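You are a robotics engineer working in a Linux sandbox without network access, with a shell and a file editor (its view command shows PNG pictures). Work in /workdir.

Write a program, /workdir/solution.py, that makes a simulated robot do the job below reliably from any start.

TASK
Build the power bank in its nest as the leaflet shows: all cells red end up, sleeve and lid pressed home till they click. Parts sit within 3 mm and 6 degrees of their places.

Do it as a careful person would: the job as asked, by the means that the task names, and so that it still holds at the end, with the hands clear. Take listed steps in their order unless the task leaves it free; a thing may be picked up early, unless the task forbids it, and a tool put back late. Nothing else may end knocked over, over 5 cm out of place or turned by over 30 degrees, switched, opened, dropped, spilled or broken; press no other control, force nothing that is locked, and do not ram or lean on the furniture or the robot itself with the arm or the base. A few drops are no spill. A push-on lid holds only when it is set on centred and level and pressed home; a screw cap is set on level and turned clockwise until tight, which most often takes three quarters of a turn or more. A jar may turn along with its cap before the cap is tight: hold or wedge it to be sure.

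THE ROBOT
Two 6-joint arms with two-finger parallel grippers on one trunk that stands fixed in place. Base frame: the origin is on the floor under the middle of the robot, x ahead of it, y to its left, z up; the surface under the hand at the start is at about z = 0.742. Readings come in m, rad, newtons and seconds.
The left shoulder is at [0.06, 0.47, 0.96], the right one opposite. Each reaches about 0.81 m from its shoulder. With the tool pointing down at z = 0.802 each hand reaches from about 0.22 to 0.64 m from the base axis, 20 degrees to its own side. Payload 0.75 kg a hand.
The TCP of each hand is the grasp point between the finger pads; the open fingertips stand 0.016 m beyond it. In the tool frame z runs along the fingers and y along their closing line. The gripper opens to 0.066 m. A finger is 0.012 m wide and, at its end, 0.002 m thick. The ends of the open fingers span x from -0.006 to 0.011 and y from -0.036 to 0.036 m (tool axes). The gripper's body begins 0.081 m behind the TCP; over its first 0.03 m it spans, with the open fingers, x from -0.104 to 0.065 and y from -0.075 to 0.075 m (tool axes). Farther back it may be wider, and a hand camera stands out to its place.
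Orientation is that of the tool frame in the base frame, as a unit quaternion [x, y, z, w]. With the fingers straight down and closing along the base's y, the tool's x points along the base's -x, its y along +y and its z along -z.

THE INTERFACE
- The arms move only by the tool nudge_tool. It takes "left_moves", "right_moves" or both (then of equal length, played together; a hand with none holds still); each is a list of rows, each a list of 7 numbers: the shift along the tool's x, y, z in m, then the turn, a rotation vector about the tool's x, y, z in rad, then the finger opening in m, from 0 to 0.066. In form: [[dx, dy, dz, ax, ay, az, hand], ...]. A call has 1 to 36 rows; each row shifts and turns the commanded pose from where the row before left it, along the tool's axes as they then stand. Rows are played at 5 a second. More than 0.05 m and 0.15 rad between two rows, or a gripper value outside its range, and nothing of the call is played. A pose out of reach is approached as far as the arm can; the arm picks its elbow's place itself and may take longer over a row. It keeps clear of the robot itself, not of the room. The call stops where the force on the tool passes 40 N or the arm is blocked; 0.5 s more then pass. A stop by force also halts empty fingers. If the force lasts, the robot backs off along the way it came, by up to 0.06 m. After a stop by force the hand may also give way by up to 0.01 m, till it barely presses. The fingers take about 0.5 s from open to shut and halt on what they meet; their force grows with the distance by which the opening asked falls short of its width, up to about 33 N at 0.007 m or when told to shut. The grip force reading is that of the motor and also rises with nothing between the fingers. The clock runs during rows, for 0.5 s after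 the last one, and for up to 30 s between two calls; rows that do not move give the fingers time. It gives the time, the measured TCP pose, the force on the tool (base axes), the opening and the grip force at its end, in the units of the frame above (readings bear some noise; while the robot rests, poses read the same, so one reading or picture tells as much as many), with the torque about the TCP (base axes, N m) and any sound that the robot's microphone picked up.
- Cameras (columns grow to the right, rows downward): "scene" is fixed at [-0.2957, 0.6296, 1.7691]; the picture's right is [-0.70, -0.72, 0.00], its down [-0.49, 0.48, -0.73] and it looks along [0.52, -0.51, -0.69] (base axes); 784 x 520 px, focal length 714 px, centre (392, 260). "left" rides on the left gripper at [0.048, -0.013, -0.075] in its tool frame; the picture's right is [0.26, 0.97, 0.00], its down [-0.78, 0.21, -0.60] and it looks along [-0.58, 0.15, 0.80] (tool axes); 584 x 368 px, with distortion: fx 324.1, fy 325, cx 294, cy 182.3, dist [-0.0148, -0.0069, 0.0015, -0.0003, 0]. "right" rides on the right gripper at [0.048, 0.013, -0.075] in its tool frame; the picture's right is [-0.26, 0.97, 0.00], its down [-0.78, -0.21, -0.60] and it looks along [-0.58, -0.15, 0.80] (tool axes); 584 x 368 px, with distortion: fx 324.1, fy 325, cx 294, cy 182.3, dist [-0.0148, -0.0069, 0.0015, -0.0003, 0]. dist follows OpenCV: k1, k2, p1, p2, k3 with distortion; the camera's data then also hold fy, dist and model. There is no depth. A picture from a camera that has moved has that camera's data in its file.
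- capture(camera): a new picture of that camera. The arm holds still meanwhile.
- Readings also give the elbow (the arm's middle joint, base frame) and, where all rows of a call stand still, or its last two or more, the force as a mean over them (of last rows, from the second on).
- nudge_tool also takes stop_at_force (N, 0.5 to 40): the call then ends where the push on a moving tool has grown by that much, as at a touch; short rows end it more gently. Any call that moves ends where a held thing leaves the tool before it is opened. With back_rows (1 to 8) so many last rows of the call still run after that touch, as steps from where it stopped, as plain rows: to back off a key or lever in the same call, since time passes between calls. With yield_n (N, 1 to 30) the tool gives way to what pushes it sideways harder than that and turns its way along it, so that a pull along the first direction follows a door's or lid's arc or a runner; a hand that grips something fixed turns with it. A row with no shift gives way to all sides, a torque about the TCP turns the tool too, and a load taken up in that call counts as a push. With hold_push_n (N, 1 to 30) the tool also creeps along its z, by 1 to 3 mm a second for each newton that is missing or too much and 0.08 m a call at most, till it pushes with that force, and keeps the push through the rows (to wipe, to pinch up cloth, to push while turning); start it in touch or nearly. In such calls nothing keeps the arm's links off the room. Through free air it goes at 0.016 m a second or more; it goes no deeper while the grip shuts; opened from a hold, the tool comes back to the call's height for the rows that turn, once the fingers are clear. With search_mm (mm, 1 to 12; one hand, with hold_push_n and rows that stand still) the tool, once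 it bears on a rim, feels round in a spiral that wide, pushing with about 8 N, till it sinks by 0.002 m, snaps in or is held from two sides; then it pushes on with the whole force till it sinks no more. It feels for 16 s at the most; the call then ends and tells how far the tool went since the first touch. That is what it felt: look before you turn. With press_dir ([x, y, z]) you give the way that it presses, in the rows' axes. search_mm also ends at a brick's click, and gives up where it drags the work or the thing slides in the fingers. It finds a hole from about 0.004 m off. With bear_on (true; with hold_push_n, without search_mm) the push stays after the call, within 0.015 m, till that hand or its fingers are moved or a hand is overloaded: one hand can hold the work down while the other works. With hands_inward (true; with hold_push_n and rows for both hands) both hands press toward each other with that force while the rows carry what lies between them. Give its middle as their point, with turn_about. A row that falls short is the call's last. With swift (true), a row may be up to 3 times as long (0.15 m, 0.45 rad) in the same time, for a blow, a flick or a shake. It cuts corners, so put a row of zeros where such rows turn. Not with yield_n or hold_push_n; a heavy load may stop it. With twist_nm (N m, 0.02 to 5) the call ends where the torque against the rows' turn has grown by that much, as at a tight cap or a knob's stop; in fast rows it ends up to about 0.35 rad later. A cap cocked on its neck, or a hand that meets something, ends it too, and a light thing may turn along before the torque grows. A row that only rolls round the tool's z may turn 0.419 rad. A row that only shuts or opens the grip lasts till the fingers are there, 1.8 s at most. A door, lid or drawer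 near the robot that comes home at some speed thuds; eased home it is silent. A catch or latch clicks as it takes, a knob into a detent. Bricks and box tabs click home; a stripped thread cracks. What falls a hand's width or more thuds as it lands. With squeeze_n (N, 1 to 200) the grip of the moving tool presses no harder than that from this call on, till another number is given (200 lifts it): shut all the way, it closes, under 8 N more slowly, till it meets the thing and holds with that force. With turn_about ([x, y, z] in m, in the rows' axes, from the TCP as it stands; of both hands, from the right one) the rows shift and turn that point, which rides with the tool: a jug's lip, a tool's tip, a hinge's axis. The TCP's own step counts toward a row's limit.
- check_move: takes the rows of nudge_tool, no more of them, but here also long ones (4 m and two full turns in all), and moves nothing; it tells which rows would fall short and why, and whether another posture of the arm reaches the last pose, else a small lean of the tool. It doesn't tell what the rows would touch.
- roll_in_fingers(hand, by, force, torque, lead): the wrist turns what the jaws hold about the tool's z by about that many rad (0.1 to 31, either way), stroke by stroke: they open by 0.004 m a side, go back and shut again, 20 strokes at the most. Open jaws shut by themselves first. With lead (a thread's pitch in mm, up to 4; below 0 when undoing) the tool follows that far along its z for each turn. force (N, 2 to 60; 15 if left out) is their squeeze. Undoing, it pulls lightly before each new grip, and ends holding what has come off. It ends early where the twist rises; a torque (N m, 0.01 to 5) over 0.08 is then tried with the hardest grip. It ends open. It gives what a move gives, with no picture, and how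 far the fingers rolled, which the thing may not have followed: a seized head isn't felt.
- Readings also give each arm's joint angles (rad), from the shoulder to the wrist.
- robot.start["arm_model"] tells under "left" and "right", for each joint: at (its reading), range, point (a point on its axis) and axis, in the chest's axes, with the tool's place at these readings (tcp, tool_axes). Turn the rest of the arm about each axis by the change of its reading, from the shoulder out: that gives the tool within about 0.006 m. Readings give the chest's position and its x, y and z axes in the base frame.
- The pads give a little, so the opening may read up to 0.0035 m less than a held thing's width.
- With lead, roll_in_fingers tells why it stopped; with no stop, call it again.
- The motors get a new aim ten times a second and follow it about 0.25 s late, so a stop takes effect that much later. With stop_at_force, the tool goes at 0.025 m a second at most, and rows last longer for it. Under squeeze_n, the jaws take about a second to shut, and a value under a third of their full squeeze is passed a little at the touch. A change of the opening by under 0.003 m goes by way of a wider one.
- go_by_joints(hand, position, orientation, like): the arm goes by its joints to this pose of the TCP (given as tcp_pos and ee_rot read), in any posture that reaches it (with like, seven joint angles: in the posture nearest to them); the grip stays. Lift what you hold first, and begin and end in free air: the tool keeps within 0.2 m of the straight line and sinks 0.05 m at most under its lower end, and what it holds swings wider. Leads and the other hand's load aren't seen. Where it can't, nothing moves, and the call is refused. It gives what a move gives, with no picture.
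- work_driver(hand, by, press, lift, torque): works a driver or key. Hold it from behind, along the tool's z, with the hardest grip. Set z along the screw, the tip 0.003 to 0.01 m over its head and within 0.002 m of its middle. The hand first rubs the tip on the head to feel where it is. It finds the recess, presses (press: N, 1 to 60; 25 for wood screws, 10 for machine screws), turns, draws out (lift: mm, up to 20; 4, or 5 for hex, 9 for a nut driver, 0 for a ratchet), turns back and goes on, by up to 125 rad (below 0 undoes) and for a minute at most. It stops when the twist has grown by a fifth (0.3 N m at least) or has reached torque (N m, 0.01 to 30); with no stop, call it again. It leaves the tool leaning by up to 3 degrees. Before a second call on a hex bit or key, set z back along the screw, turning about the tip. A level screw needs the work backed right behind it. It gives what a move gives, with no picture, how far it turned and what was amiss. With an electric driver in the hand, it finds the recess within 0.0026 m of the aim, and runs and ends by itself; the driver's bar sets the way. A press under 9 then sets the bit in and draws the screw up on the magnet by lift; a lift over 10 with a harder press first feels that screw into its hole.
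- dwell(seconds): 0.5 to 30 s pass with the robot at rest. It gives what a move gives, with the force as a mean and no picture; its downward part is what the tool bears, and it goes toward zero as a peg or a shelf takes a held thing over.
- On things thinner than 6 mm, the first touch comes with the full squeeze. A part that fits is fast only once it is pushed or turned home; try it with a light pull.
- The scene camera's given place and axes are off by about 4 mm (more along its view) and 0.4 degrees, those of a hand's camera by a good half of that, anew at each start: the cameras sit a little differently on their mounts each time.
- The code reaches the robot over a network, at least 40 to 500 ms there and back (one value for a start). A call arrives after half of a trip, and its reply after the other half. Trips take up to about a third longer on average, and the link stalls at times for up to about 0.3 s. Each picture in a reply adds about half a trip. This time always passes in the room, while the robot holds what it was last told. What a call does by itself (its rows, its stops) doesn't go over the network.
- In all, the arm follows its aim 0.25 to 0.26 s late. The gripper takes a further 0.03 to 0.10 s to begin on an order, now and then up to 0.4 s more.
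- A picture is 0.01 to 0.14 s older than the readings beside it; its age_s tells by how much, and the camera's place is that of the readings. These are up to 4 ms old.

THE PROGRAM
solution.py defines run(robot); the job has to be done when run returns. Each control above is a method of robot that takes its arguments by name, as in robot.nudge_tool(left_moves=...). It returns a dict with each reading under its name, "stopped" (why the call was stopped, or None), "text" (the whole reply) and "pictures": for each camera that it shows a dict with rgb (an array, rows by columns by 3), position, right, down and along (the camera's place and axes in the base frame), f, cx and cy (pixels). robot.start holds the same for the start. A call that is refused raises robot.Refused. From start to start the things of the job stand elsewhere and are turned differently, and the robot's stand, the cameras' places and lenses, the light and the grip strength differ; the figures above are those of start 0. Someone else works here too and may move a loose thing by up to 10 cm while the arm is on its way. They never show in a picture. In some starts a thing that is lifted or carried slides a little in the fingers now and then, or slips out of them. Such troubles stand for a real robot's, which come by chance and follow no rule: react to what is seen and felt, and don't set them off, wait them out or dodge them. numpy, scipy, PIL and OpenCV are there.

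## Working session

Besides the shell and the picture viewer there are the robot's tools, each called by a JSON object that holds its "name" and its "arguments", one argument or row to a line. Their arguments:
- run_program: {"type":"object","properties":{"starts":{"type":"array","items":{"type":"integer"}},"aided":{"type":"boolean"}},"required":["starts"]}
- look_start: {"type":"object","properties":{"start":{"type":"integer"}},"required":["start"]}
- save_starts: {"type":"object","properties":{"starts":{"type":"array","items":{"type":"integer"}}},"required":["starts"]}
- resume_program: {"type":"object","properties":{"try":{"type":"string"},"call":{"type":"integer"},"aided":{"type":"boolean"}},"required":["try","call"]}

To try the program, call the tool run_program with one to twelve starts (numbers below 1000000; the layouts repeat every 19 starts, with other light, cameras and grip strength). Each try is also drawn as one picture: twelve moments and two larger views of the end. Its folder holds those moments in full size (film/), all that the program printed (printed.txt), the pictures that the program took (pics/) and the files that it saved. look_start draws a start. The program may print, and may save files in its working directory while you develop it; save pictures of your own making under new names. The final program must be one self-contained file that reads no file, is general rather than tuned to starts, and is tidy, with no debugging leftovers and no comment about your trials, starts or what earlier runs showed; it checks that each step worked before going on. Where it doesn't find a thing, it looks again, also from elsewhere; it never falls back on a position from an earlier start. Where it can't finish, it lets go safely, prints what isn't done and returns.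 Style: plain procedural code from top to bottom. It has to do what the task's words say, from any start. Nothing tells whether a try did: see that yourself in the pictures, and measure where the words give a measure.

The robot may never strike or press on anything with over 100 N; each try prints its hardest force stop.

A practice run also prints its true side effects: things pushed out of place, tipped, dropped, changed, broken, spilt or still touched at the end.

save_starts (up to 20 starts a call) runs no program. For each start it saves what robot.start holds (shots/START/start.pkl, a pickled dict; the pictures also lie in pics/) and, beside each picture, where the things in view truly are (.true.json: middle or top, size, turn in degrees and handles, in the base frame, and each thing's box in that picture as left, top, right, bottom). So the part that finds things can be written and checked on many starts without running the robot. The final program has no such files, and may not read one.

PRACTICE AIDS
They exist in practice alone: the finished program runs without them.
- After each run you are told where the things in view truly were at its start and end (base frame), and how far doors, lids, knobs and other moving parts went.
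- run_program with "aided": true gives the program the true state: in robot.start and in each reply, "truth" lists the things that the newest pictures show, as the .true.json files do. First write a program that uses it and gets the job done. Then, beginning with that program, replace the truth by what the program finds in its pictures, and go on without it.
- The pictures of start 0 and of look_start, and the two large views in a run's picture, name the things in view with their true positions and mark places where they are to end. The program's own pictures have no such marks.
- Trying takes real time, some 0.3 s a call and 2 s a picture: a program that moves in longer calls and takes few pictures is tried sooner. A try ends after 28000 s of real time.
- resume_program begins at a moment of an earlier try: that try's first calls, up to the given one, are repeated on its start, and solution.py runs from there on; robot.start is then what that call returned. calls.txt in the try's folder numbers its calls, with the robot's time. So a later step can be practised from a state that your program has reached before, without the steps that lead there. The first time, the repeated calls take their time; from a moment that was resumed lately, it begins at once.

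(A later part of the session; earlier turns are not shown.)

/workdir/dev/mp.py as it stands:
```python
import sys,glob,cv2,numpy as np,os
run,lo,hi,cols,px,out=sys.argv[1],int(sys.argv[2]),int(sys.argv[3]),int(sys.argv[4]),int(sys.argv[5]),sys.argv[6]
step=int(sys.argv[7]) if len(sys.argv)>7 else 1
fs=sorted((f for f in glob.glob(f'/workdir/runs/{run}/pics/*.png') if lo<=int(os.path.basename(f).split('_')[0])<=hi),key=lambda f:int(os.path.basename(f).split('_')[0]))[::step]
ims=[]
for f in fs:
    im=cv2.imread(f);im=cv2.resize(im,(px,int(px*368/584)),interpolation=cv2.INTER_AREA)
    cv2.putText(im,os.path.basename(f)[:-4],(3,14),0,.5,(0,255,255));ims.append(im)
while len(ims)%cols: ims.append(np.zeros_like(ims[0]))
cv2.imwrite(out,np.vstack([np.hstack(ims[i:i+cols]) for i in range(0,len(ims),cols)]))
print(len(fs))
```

View /workdir/v/m1.png

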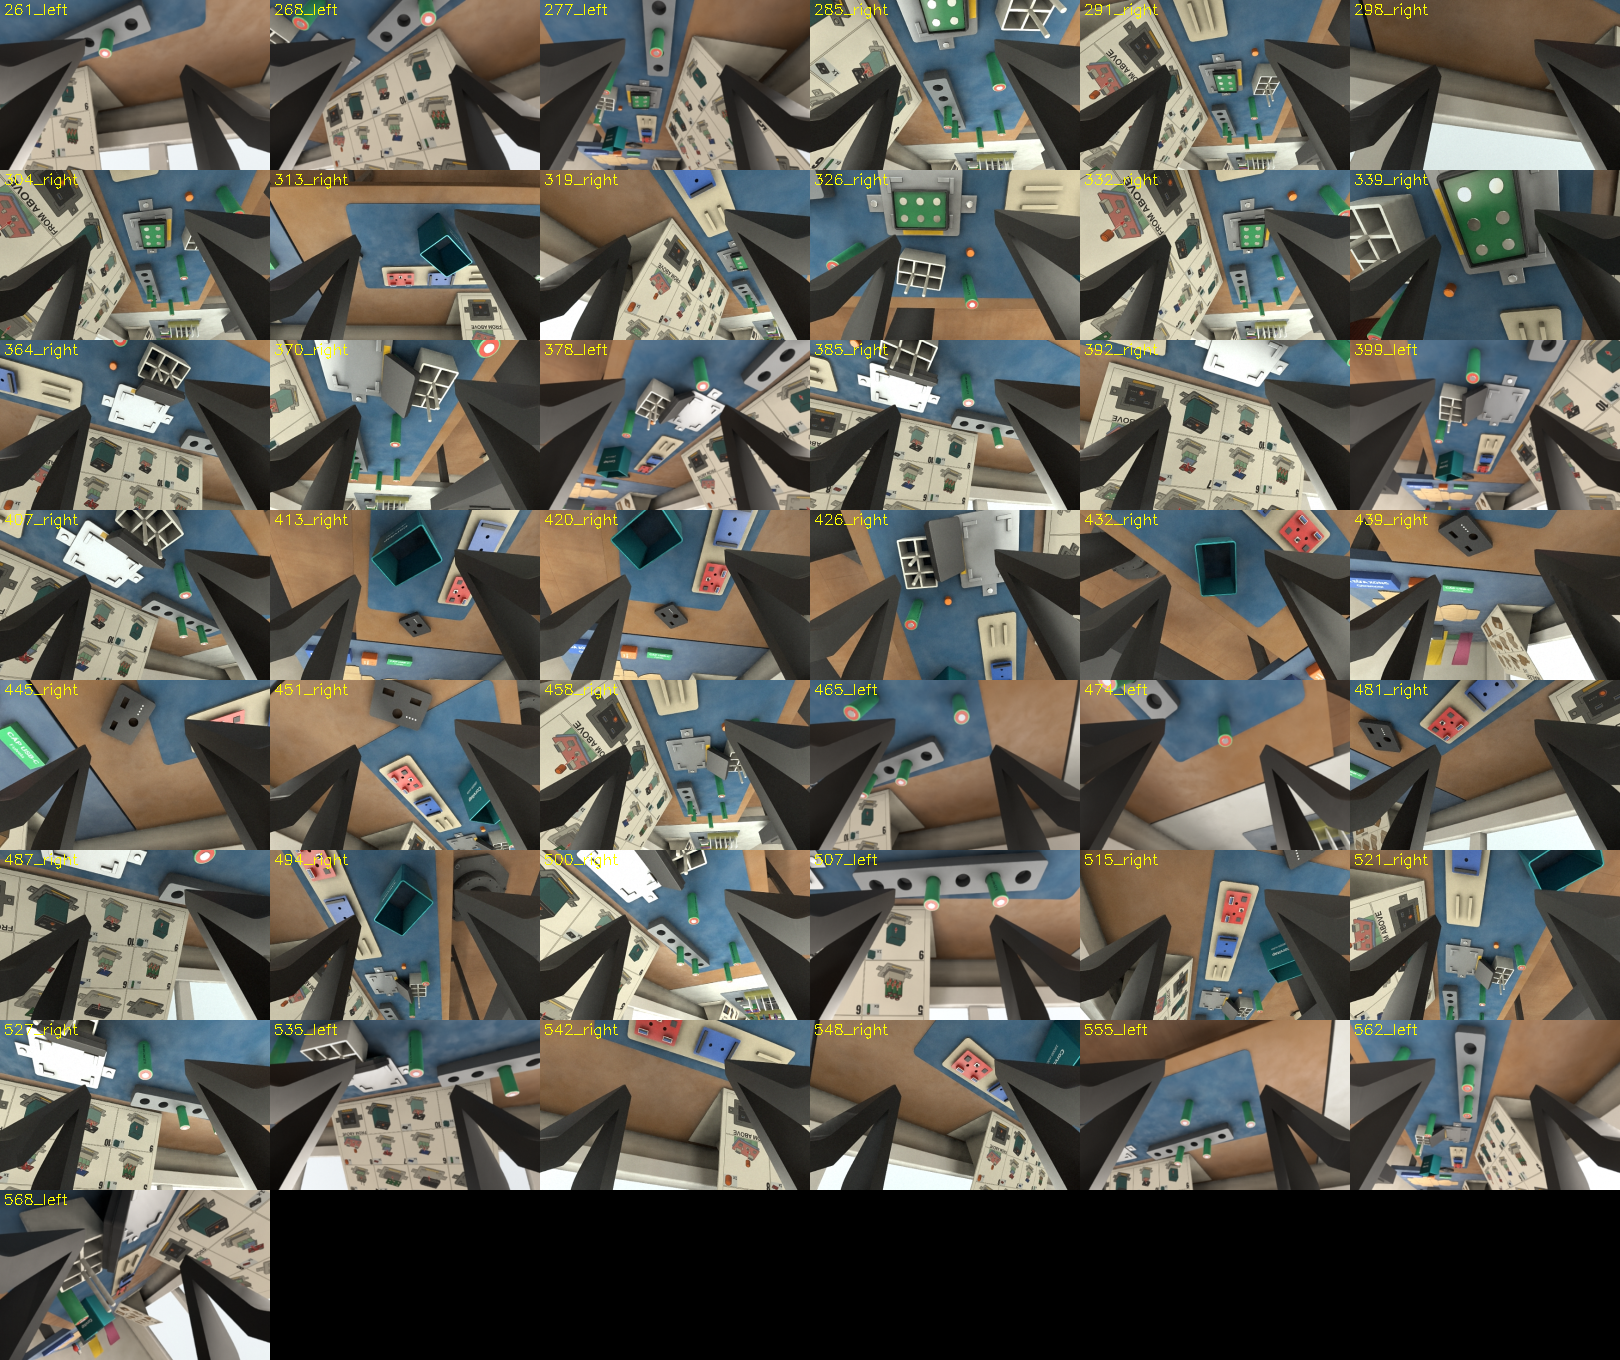

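View /workdir/v/m2.png

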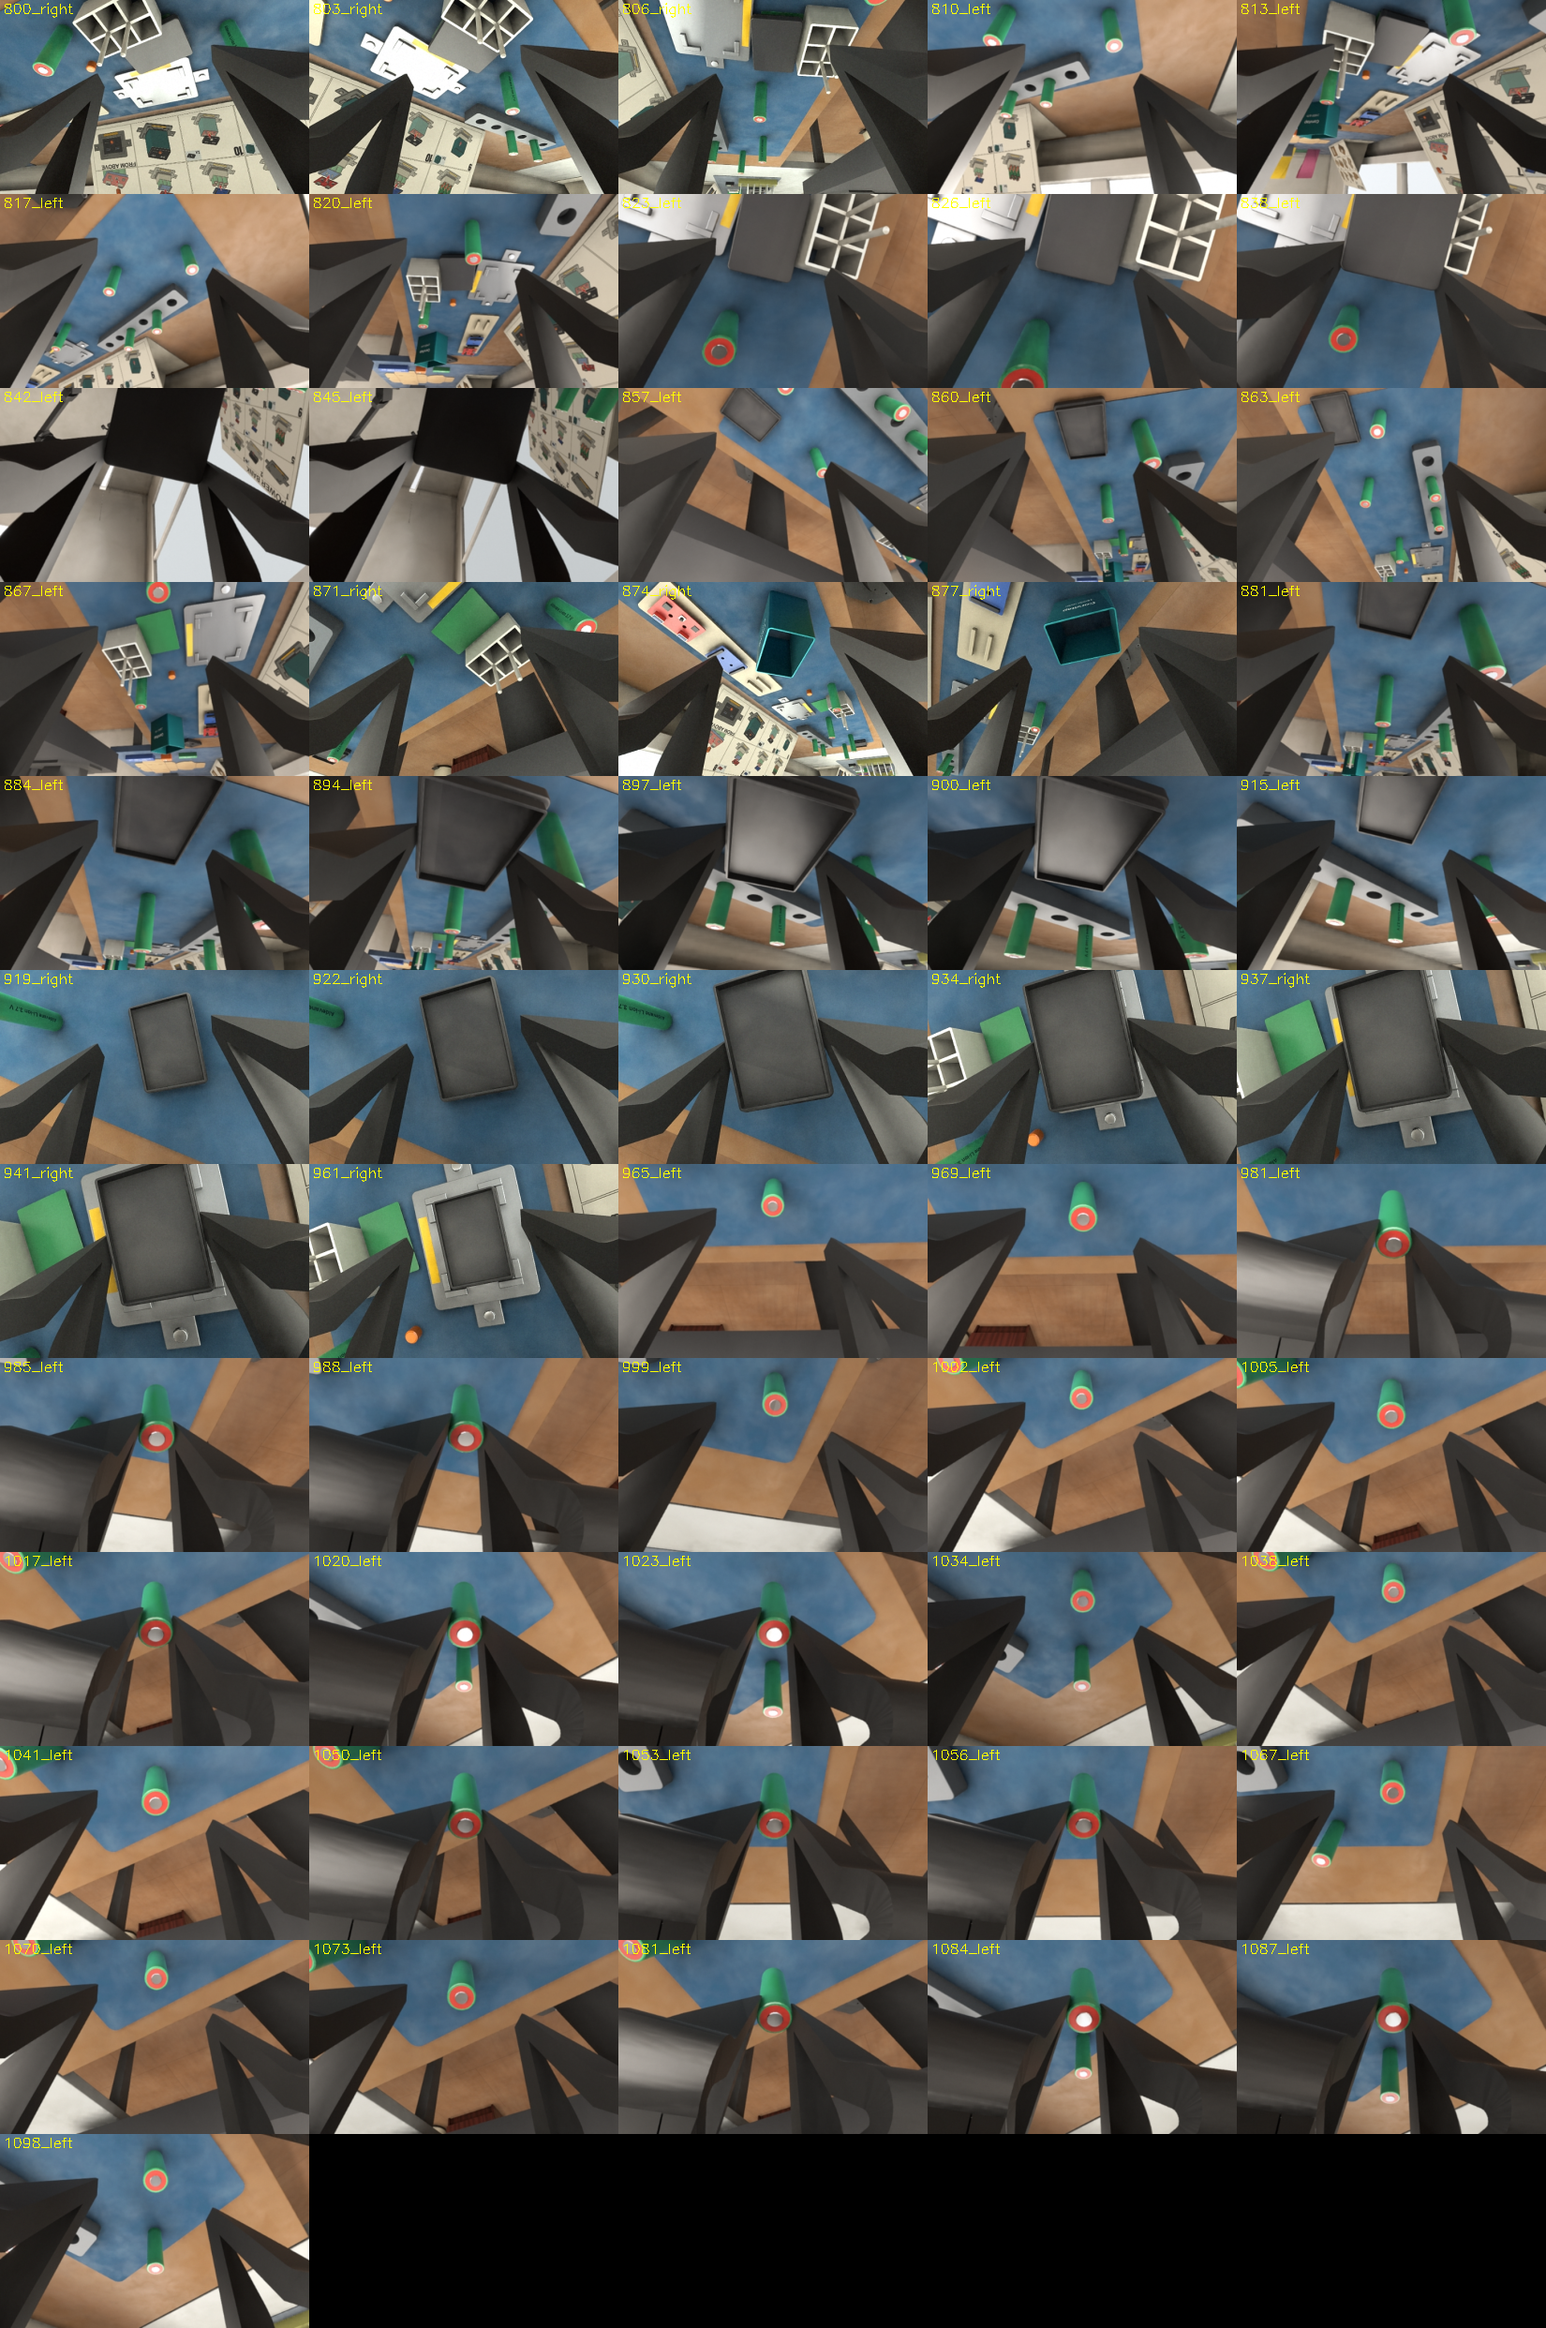

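```bash
cd /workdir; python dev/mp.py 081_start162 1880 2200 6 270 v/m1.png 1; ls runs/081_start163/pics | grep -v json | sort -n | head -90 | tr '\n' ' '; echo; ls runs/081_start164/pics | grep -v json | sort -n | head -70 | tr '\n' ' '; ls src dev
```

```text
41
000_left.png 000_right.png 000_scene.png 001_left.png 002_right.png 009_left.png 013_left.png 017_left.png 021_left.png 024_left.png 028_left.png 034_right.png 038_right.png 042_right.png 046_right.png 049_right.png 053_right.png 057_right.png 061_right.png 066_left.png 072_right.png 075_right.png 079_right.png 083_right.png 086_right.png 111_right.png 115_right.png 118_right.png 122_right.png 146_right.png 149_right.png 153_right.png 163_right.png 166_right.png 170_right.png 173_right.png 175_right.png 184_right.png 186_right.png 190_right.png 193_right.png 196_right.png 200_right.png 206_right.png 211_left.png 216_right.png 223_left.png 227_right.png 231_right.png 252_right.png 257_left.png 261_right.png 269_right.png 274_left.png 279_right.png 301_right.png 305_left.png 308_left.png 323_left.png 327_left.png 331_left.png 336_left.png 361_left.png 364_left.png 367_left.png 377_left.png 380_left.png 383_left.png 388_left.png 408_left.png 412_right.png 415_right.png 424_right.png 427_right.png 430_right.png 434_right.png 450_right.png 454_left.png 457_left.png 467_left.png 470_left.png 473_left.png 480_left.png 498_left.png 501_left.png 504_left.png 513_left.png 516_left.png 520_left.png 523_left.png 
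000_left.png 000_right.png 000_scene.png 001_left.png 002_right.png 009_left.png 013_left.png 017_left.png 020_left.png 024_left.png 028_left.png 033_right.png 037_right.png 041_right.png 044_right.png 048_right.png 051_right.png 057_left.png 062_right.png 066_right.png 072_left.png 075_left.png 089_left.png 093_left.png 096_left.png 100_left.png 116_left.png 121_right.png 124_right.png 135_right.png 138_right.png 141_right.png 145_right.png 147_right.png 154_right.png 159_left.png 162_left.png 169_right.png 174_left.png 179_right.png 199_right.png 204_left.png 207_left.png 223_left.png 226_left.png 229_left.png 233_left.png 254_left.png 258_left.png 262_left.png 271_left.png 274_left.png 278_left.png 283_left.png 301_left.png 305_right.png 308_right.png 318_right.png 321_right.png 324_right.png 328_right.png 345_right.png 350_left.png 353_left.png 365_left.png 369_left.png 372_left.png 378_left.png 402_left.png 405_left.png dev:
an10.py
an11.py
an12.py
an13.py
an14.py
an15.py
an16.py
an5.py
an6.py
an8.py
an9.py
base.py
bench.py
cal0_left.pkl
cal0_right.pkl
ck.py
ckl.py
col.pkl
col.py
col2.py
cu.py
cz.py
deck.pkl
dt.py
dt2.py
dt2_0.pkl
dt2_1.pkl
dt3.py
dt4.py
dt5.py
dt6.py
dt7.py
dt8.py
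dt9.py
e1.py
e10.py
e11.py
e12.py
e2.py
e3.py
e4.py
e5.py
e6.py
e7.py
e8.py
e9.py
ed.py
fit2_blue.pkl
fit2_cage.pkl
fit2_cap.pkl
fit2_cell.pkl
fit2_green.pkl
fit2_lid.pkl
fit2_nest.pkl
fit2_red.pkl
fit2_sleeve.pkl
fit_blue.pkl
fit_cage.pkl
fit_cap.pkl
fit_cell.pkl
fit_green.pkl
fit_lid.pkl
fit_nest.pkl
fit_red.pkl
fit_sleeve.pkl
fitfinger.py
fitmodels.py
fu.py
g.sh
gam.py
grip.py
h1.py
h2.py
hook.py
jl.py
job0.pkl
job_20.pkl
job_21.pkl
job_22.pkl
job_23.pkl
job_24.pkl
job_26.pkl
job_27.pkl
job_29.pkl
job_32.pkl
job_33.pkl
job_34.pkl
job_36.pkl
joint.py
kin.py
last3.py
leads.py
leaf.py
lib.py
log4.pkl
log5.pkl
maps.py
mc.py
mk.sh
mont.py
mp.py
nests.pkl
nests.py
refit.py
refit2.py
refit3.py
refit4.py
rest1.py
show.py
spec.py
state.py
state46.py
state48.py
state52.py
sv.py
t129.py
t_ekf.py
trk.py
truth0.py
truths.py
x1.py
x10.py
x11.py
x2.py
x3.py
x4.py
x5.py
x6.py
x7.py
x8.py
x9.py

src:
a_geom.py
b_shape.py
c_parts.py
d_kin.py
e_vision.py
f_belief.py
g_motion.py
h_look.py
i_room.py
j_plan.py
l_find.py
m_search.py
n_handle.py
o_main.py
```

View /workdir/v/m1.png

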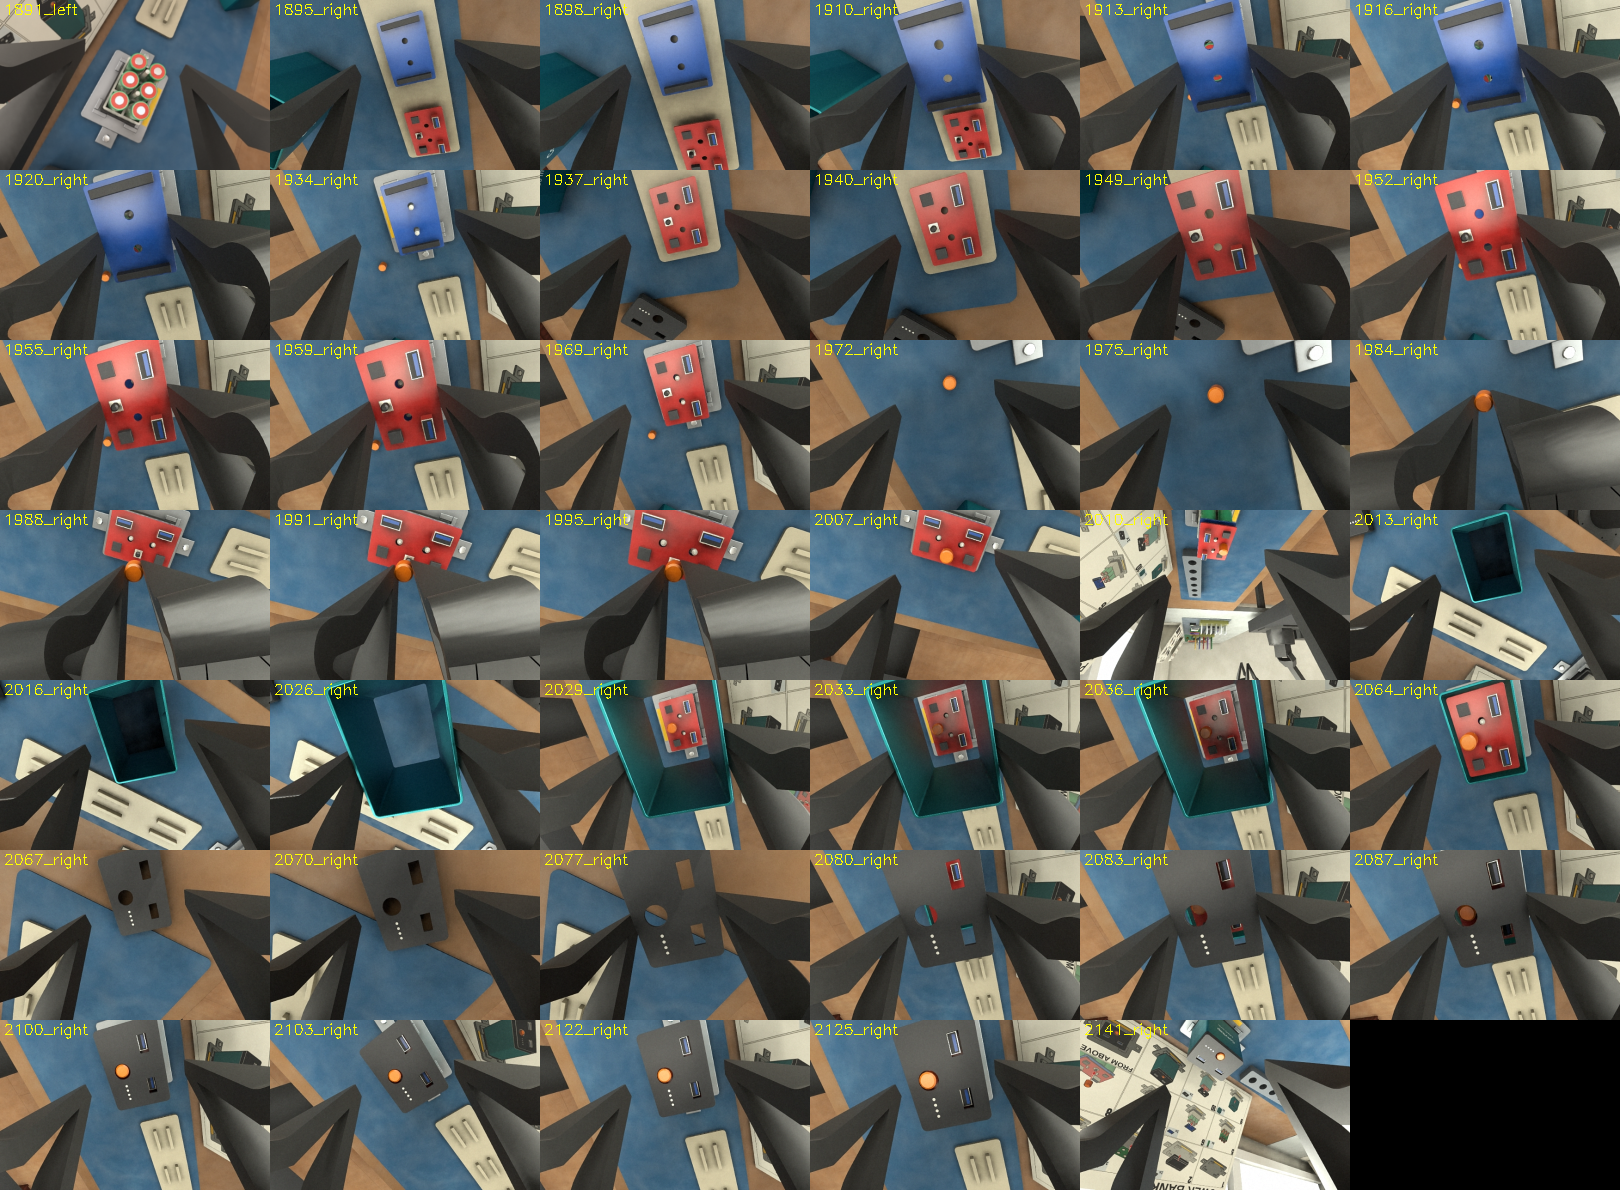

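```bash
cd /workdir; python dev/mp.py 081_start163 163 301 5 320 v/m1.png 1; python dev/mp.py 081_start164 135 199 5 320 v/m2.png 1; wc -l src/*; cat src/n_handle.py
```

```text
24
12
    95 src/a_geom.py
   150 src/b_shape.py
   198 src/c_parts.py
    68 src/d_kin.py
   196 src/e_vision.py
   128 src/f_belief.py
   136 src/g_motion.py
    51 src/h_look.py
   138 src/i_room.py
   163 src/j_plan.py
   350 src/l_find.py
   189 src/m_search.py
   303 src/n_handle.py
   448 src/o_main.py
  2613 total
# ----------------------------------------------------------------------------
# Handling: picking up, lowering into a place, letting go.
# ----------------------------------------------------------------------------

SQUEEZE = 32
LIGHT_PUSH = 4 * MM
PUSHES = (1, 1.5, 2, 3.5, 5, 6, 7, 8, 9, 10, 11, 12.5, 14, 15.5, 17)
FEEL_ROUND = np.array([(0, 0, 0), (0, 0, 0), (1, 0, 0), (-1, 0, 0), (0, 1, 0), (0, -1, 0)]) * 1.2 * MM


def lower(job, arm, miss_of, until, entry=-np.inf, within=0.9 * MM):
    """Lowers the tool till it is `until` above its goal or is held up, steering by the miss that
    `miss_of` tells. Above the height `entry` it is in free air, and goes no lower till the
    level miss is small enough for the height that is left. Steering makes the tool sag, so it ends
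    once the tool is too low. Gives the height that it has got to."""
    height, stuck, waits = -miss_of()[2], 0, 0
    for _ in range(80):
        miss = miss_of()
        sunk, height = height + miss[2], -miss[2]
        free = height > entry
        if free and sunk > MM:
            arm.drag = np.clip(bearing(arm), 0, 8 * MM)
        pressed = bearing(arm) - arm.drag
        stuck = stuck + 1 if pressed > 0.6 * LIGHT_PUSH and sunk < 0.4 * MM else 0
        to_go = height - (max(entry, until) if height > entry - 2 * MM else until)
        wait = free and waits < 14 and size(miss[:2]) > within + np.clip(0.2 * (to_go - 3 * MM), 0, 2.5 * MM)
        if stuck > 3 or height < until + (-1.5 if wait else 0.5) * MM:
            break
        sink = min(np.clip(0.5 * to_go, 2.5 * MM, 8 * MM), height - until + 0.5 * MM) * (not wait)
        steer(job, arm, miss, max(min(sink, LIGHT_PUSH * (1 + free) - pressed), -MM), free)
        waits += wait
    return -miss_of()[2]


def come_down_to(job, arm, tool):
    follow(job, arm, [motor_angles(arm, tool)], stride=15 * MM)


def grips(arm, thing):
    return abs(arm.gap - width_of(thing) + MM) < 3 * MM


def check_table(job, arm, thing, close=False):
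    """Makes sure that whatever shows in the picture has stayed where it was. From `close` by, the thing has to show."""
    expected = [(other, other.pose) for other in known(job) if other is thing or other.kind in KINDS and is_sure(other)]
    view = take_stock(job, arm)
    fit = view.fits.get(thing.name)
    missed = not thing.built and not confirmed(view, thing) and (close or fit and fit.shown > 0.6)
    for other, T in expected:
        gone = other.pose is None or other is thing and missed
        if gone or size(step_between(T, other.pose) / np.repeat([20 * MM, 20 * DEG], 3)) > 1:
            raise Trouble(f"the {other.kind} is not where it was")


def reach_round(job, arm, thing, grip):
    """Takes the open fingers down to either side of a thing."""
    def miss():
        return apply(thing.pose @ grip, TIP) - apply(tool_pose(arm), TIP)

    clear = max(apply(thing.pose, thing.form["corners"])[:, 2].max() - apply(thing.pose @ grip, TIP)[2], 0)
    arm.opening = WIDE_OPEN
    travel(job, arm, raised(thing.pose @ grip, clear + HOVER))
    doubt(job, thing, free_axes(thing, thing.pose, (3, 3, 0.5), 0.3, 3))
    check_table(job, arm, thing)
    come_down_to(job, arm, raised(thing.pose @ grip, clear + 28 * MM))
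    come_down_to(job, arm, raised(thing.pose @ grip, clear + 14 * MM))
    check_table(job, arm, thing, close=True)
    arm.opening = opening_for(thing)
    by_touch = apply(thing.pose @ grip, TIP)[2] < MAT + 2 * MM and is_thin(thing)
    height = lower(job, arm, miss, *((-3 * MM, 2 * MM) if by_touch else (0,)), within=1.2 * MM)
    for other in [job.named["stand"], *loose_things(job)]:
        if other.pose is not None and other is not thing and size(middle_of(other) - middle_of(thing)) < 0.2:
            doubt(job, other, free_axes(other, other.pose, (1.2, 1.2, 0.1), 0.2, 1))
    if height > (3.5 if by_touch else 2) * MM:
        raise Trouble(f"the fingers do not get round the {thing.kind}")


def grasp(job, arm, thing, grip):
    reach_round(job, arm, thing, grip)
    set_opening(job, arm, 0, squeeze_n=SQUEEZE)
    if not grips(arm, thing):
        set_opening(job, arm, max(opening_for(thing), arm.gap + 6 * MM))
        raise Trouble(f"the {thing.kind} is not in the fingers")
    take_hold(job, arm, thing)


def pick_up(job, arm, thing, grip):
    grasp(job, arm, thing, grip)
    rise(job, arm, HOVER)
    get_clear(job, arm)
    check_load(job, arm, thing)


def take_hold(job, arm, thing):
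    """The jaws centre the thing and square it to their closing line; the rest stays as it was seen."""
    middle = pose(UP * thing.height / 2)
    held = inv(tool_pose(arm)) @ thing.pose @ middle
    axis = held[:3, 2 if thing.folds == ROUND or on_its_side(thing) else 1]
    squared = unit(axis * ((1, 0, 1) if thing.folds == ROUND else (0, 1, 0)))
    held = moved(held, np.r_[0, -held[1, 3], 0, np.cross(axis, squared)])
    held, thing.lay, thing.origin = held @ inv(middle), is_lying(thing), thing.pose
    believe(job, thing, held, spread_of((0, 0.3, 0), (0.4, 0, 0.4)) + slide_in_jaws(held, 1, 1.5), arm)


def slide_in_jaws(held, shift, angle):
    """The covariance of a slide along the pads, and of a swing about the line between them."""
    X = carried_to(TIP, held[:3, 3])
    return X @ spread_of((shift, 0.05, shift), (0.05, angle, 0.05)) @ X.T


def allow_for_swing(job, view, thing):
    """Starts a held thing's estimate anew if the picture shows it clearly slid or swung in the fingers."""
    def fit_at(swing, sunk, shift, angle):
        held = pose(TIP - sunk * unit(tool[2, :3] * (1, 0, 1)), about_y(swing * DEG)) @ pose(-TIP) @ thing.pose
        spread = axes @ slide_in_jaws(held, shift, angle) @ axes.T + spread_of(0.4, 0.4)
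        return locate(view, thing.form, tool @ held, spread, blinds, 2)

    tool, blinds = tool_pose(view.arm), blinds_for(job, view, thing)
    axes = np.kron(np.eye(2), tool[:3, :3])
    steady, guesses = fit_at(0, 0, 0.8, 1.5), [(swing, 0) for swing in (0, -5, 5, -10, 10, -16, 16)]
    if not steady or steady.support < thing.good:
        guesses += [(0, sunk) for sunk in np.arange(8 * MM, thing.height / 2, 8 * MM)]
    swung = max(filter(None, (fit_at(*guess, 2.5, 2.5) for guess in guesses)),
                key=lambda fit: fit.evidence, default=None)
    if swung and swung.support > thing.fair and (not steady or swung.evidence > steady.evidence + 12):
        held = inv(tool) @ swung.pose
        believe(job, thing, held, spread_of(0.3, 0.4) + slide_in_jaws(held, 1, 1.5), view.arm)


def check_load(job, arm, thing, others=()):
    """Sees how the thing now sits in the fingers; tells whether the picture showed that."""
    if not grips(arm, thing):
        raise Trouble(f"the {thing.kind} is no longer in the fingers")
    for shift, angle, leeway in ((0.5, 1, 0), (2, 3, 0.12)):
        view = look(job, arm, others)
        allow_for_swing(job, view, thing)
        doubt(job, thing, slide_in_jaws(thing.pose, shift, angle))
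        fit = track(job, view, thing, blinds_for(job, view, thing), leeway)
        if fit and fit.counts:
            return True
    return False


def landmarks(job, place):
    nest = job.named["nest"]
    return [nest] + [place.base] * (place.base is not nest) if place.base else []


def miss_of_place(thing, place):
    return pose_at(place)[:3, 3] - pose_of(thing)[:3, 3]


def tips_above(arm, thing):
    """How far the fingertips are above a thing's top."""
    return lowest_of([(jaws_shape(round(arm.gap / MM)), tool_pose(arm))]) - apply(thing.pose, UP * thing.height)[2]


def put_down(job, arm, thing, place, spin):
    """Lowers the held thing into a place. Where it meets the rim, it is lifted and tried a little aside.
    A thing that is let go above the rim has to be high enough for the opening fingers to miss that."""
    def tool_goal():
        return pose_at(place) @ spin @ inv(thing.pose)

    def miss():
        return miss_of_place(thing, place) + aside

    def check():
        if not check_load(job, arm, thing, around) and place.base:
            raise Trouble(f"the {thing.kind} does not show in the fingers")

    around, clicks = landmarks(job, place), job.clicks
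    seated = max(place.lift + MM, 2 * MM) if place.base else place.lift + 6 * MM
    for base in around[1:]:
        doubt(job, base, spread_of((0.3, 0.3, 0.1), (0.1, 0.1, 0.3)))
    travel(job, arm, raised(tool_goal(), place.entry + HOVER))
    check()
    come_down_to(job, arm, raised(tool_goal(), place.entry + 30 * MM))
    for aside in FEEL_ROUND:
        come_down_to(job, arm, raised(tool_goal(), place.entry + 17 * MM))
        check()
        if place.base:
            lower(job, arm, miss, max(place.entry + 6 * MM, place.lift + 3 * MM), within=1.5 * MM)
            look(job, arm, [thing, *around])
        height = lower(job, arm, miss, place.lift or -MM, place.entry, 0.9 * MM if place.base else 5 * MM)
        if place.lift > place.entry:
            look(job, arm, [thing, *around])
            height = lower(job, arm, miss, place.lift, place.entry, 0.4 * MM)
            if abs(height - place.lift) < 3 * MM and tips_above(arm, place.base) > 0.8 * MM:
                return
        elif height < max(seated, place.entry - 4 * MM) or job.clicks > clicks:
            return
        seated = min(seated, height - 0.8 * MM)
        rise(job, arm, 28 * MM)
    raise Trouble(f"the {thing.kind} does not go into its place")


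def press_home(job, arm, clicks, most):
    """Pushes harder and harder till there have been more than `clicks` clicks, or up to the force `most`.
    It goes no further than it must, because an overloaded catch pops open again."""
    anchor = arm.joints
    for force in PUSHES:
        if job.clicks == clicks and force <= most:
            bear_down(job, arm, anchor, force)


def let_go(job, arm, thing, place):
    """Eases the grip, then opens as wide as there is room, with the arm slack so that it does not spring aside."""
    if not place.lift or thing.built:
        slacken(job, arm)
    tool, cloud = tool_pose(arm), cloud_of(known(job))
    openings = [opening_for(thing, margin * MM) for margin in (8 if place.base else 30, 6, 4.5, 3.2, 1.5)]
    rooms = [distance_to(jaws_shape(round(opening / MM)), tool, cloud, 2 * MM) for opening in openings]
    spread = free_axes(thing, pose_at(place), 2.5, 3, 2)
    if place.base:
        believe_on(job, thing, place.base, place.offset, spread)
    else:
        believe(job, thing, raised(pose_of(thing), place.offset[2, 3] - pose_of(thing)[2, 3]), spread)
    send(job, arm, np.zeros((2, 6)), squeeze_n=3)
    set_opening(job, arm, openings[-1])
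    opening = openings[np.argmax(np.array(rooms) >= min(1.5 * MM, rooms[-1]))]
    if opening > arm.opening + 3 * MM:
        set_opening(job, arm, opening)
    rise(job, arm, HOVER)
    set_opening(job, arm, WIDE_OPEN)


def way_to_point(job, thing, top, way, slants, rolls):
    """The best arm and tool pose, of those with these angles, for the shut fingertips to touch the point
    `top` of a thing and to go on by the offsets `way`."""
    turns = [about_z(heading * DEG) @ about_y(np.pi - slant * DEG) @ about_z(roll * DEG)
             for heading in range(0, 360, 10) for slant in slants for roll in rolls]
    tools = np.array([pose(apply(thing.pose, top) - R @ TIP, R) for R in turns])
    options = [(cost, arm, tool) for arm in job.arms.values() for cost, tool in zip(
        posture_cost(arm, pose(way[-1]) @ tools) + posture_cost(arm, raised(tools, HOVER)), tools)]
    cloud, best, least = cloud_of(other for other in known(job) if other is not thing), None, np.inf
    for cost, arm, tool in sorted(options, key=lambda option: option[0]):
        for offset in way:
            if cost < least:
                cost += crowding(arm, thing, moved(thing.pose, offset), moved(tool, offset + 3 * MM * UP), 0, cloud)
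        best, least = ((arm, tool), cost) if cost < least else (best, least)
    return best


def point_at(job, thing, top, way=np.zeros((1, 3))):
    """Takes the shut fingertips to just over the point `top` of a thing; gives the arm."""
    found = (way_to_point(job, thing, top, way, range(0, 31, 15), (0, 180))
             or way_to_point(job, thing, top, way, range(20, 71, 10), range(0, 360, 30)))
    if not found:
        raise Trouble(f"the fingers cannot get at the {thing.kind}")
    arm, tool = found
    arm.opening = WIDE_OPEN
    travel(job, arm, raised(tool, HOVER))
    check_table(job, arm, thing)
    arm.opening = 0
    come_down_to(job, arm, raised(pose(apply(thing.pose, top) - tool[:3, :3] @ TIP, tool[:3, :3]), 18 * MM))
    lower(job, arm, lambda: apply(thing.pose, top) - apply(tool_pose(arm), TIP), 3.5 * MM, 3.5 * MM, 1.5 * MM)
    return arm


def lift_off(job, arm):
    """The shoulder alone takes the fingertips off what they bear on, so that they do not drag it."""
    slacken(job, arm)
    follow(job, arm, [arm.joints - np.eye(6)[1] * 0.012], stride=6 * MM)
    rise(job, arm, HOVER)
    set_opening(job, arm, WIDE_OPEN)


def slide(job, thing, shifts):
    """Drags a thing with the fingertips, which bear on it lightly, till they have made each of the shifts
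    or are held up; gives the arm."""
    points, way = apply(thing.pose, thing.cloud) - middle_of(thing), np.cumsum([np.zeros(3), *shifts], axis=0)
    top = thing.cloud[np.argmax(points[:, 2] - np.linalg.norm(points[:, :2], axis=1))]
    arm = point_at(job, thing, top, way)
    for shift in shifts:
        lower(job, arm, lambda: (apply(thing.pose, top) - apply(tool_pose(arm), TIP)) * UP, -12 * MM, np.inf)
        goal = tool_pose(arm)[:3, 3] + shift
        for _ in range(int(size(shift) / (3 * MM)) + 5):
            if (goal - tool_pose(arm)[:3, 3]) @ shift > 0:
                shift_aim(job, arm, 3 * MM * unit(shift) + 0.5 * (bearing(arm) - arm.drag - LIGHT_PUSH) * UP)
    lift_off(job, arm)
    return arm


def press_lid(job, lid, most):
    """Presses on the lid between its openings. Held in the jaws, it would jerk the sleeve off its catch."""
    clicks = job.clicks
    arm = point_at(job, lid, np.array([0, 3 * MM, lid.height]))
    try:
        press_home(job, arm, clicks, most)
    finally:
        lift_off(job, arm)


def press_sleeve(job, sleeve, most):
    """Grips the sleeve where it stands and presses it down; a push on the lid does not make its catch take."""
    leg, clicks = plan(job, sleeve, [sleeve.seat], [], known(job), np.eye(4)), job.clicks
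    if not leg:
        raise Trouble("the fingers cannot get at the sleeve")
    grasp(job, leg.arm, sleeve, leg.grip)
    try:
        press_home(job, leg.arm, clicks, most)
    finally:
        let_go(job, leg.arm, sleeve, sleeve.seat)
```

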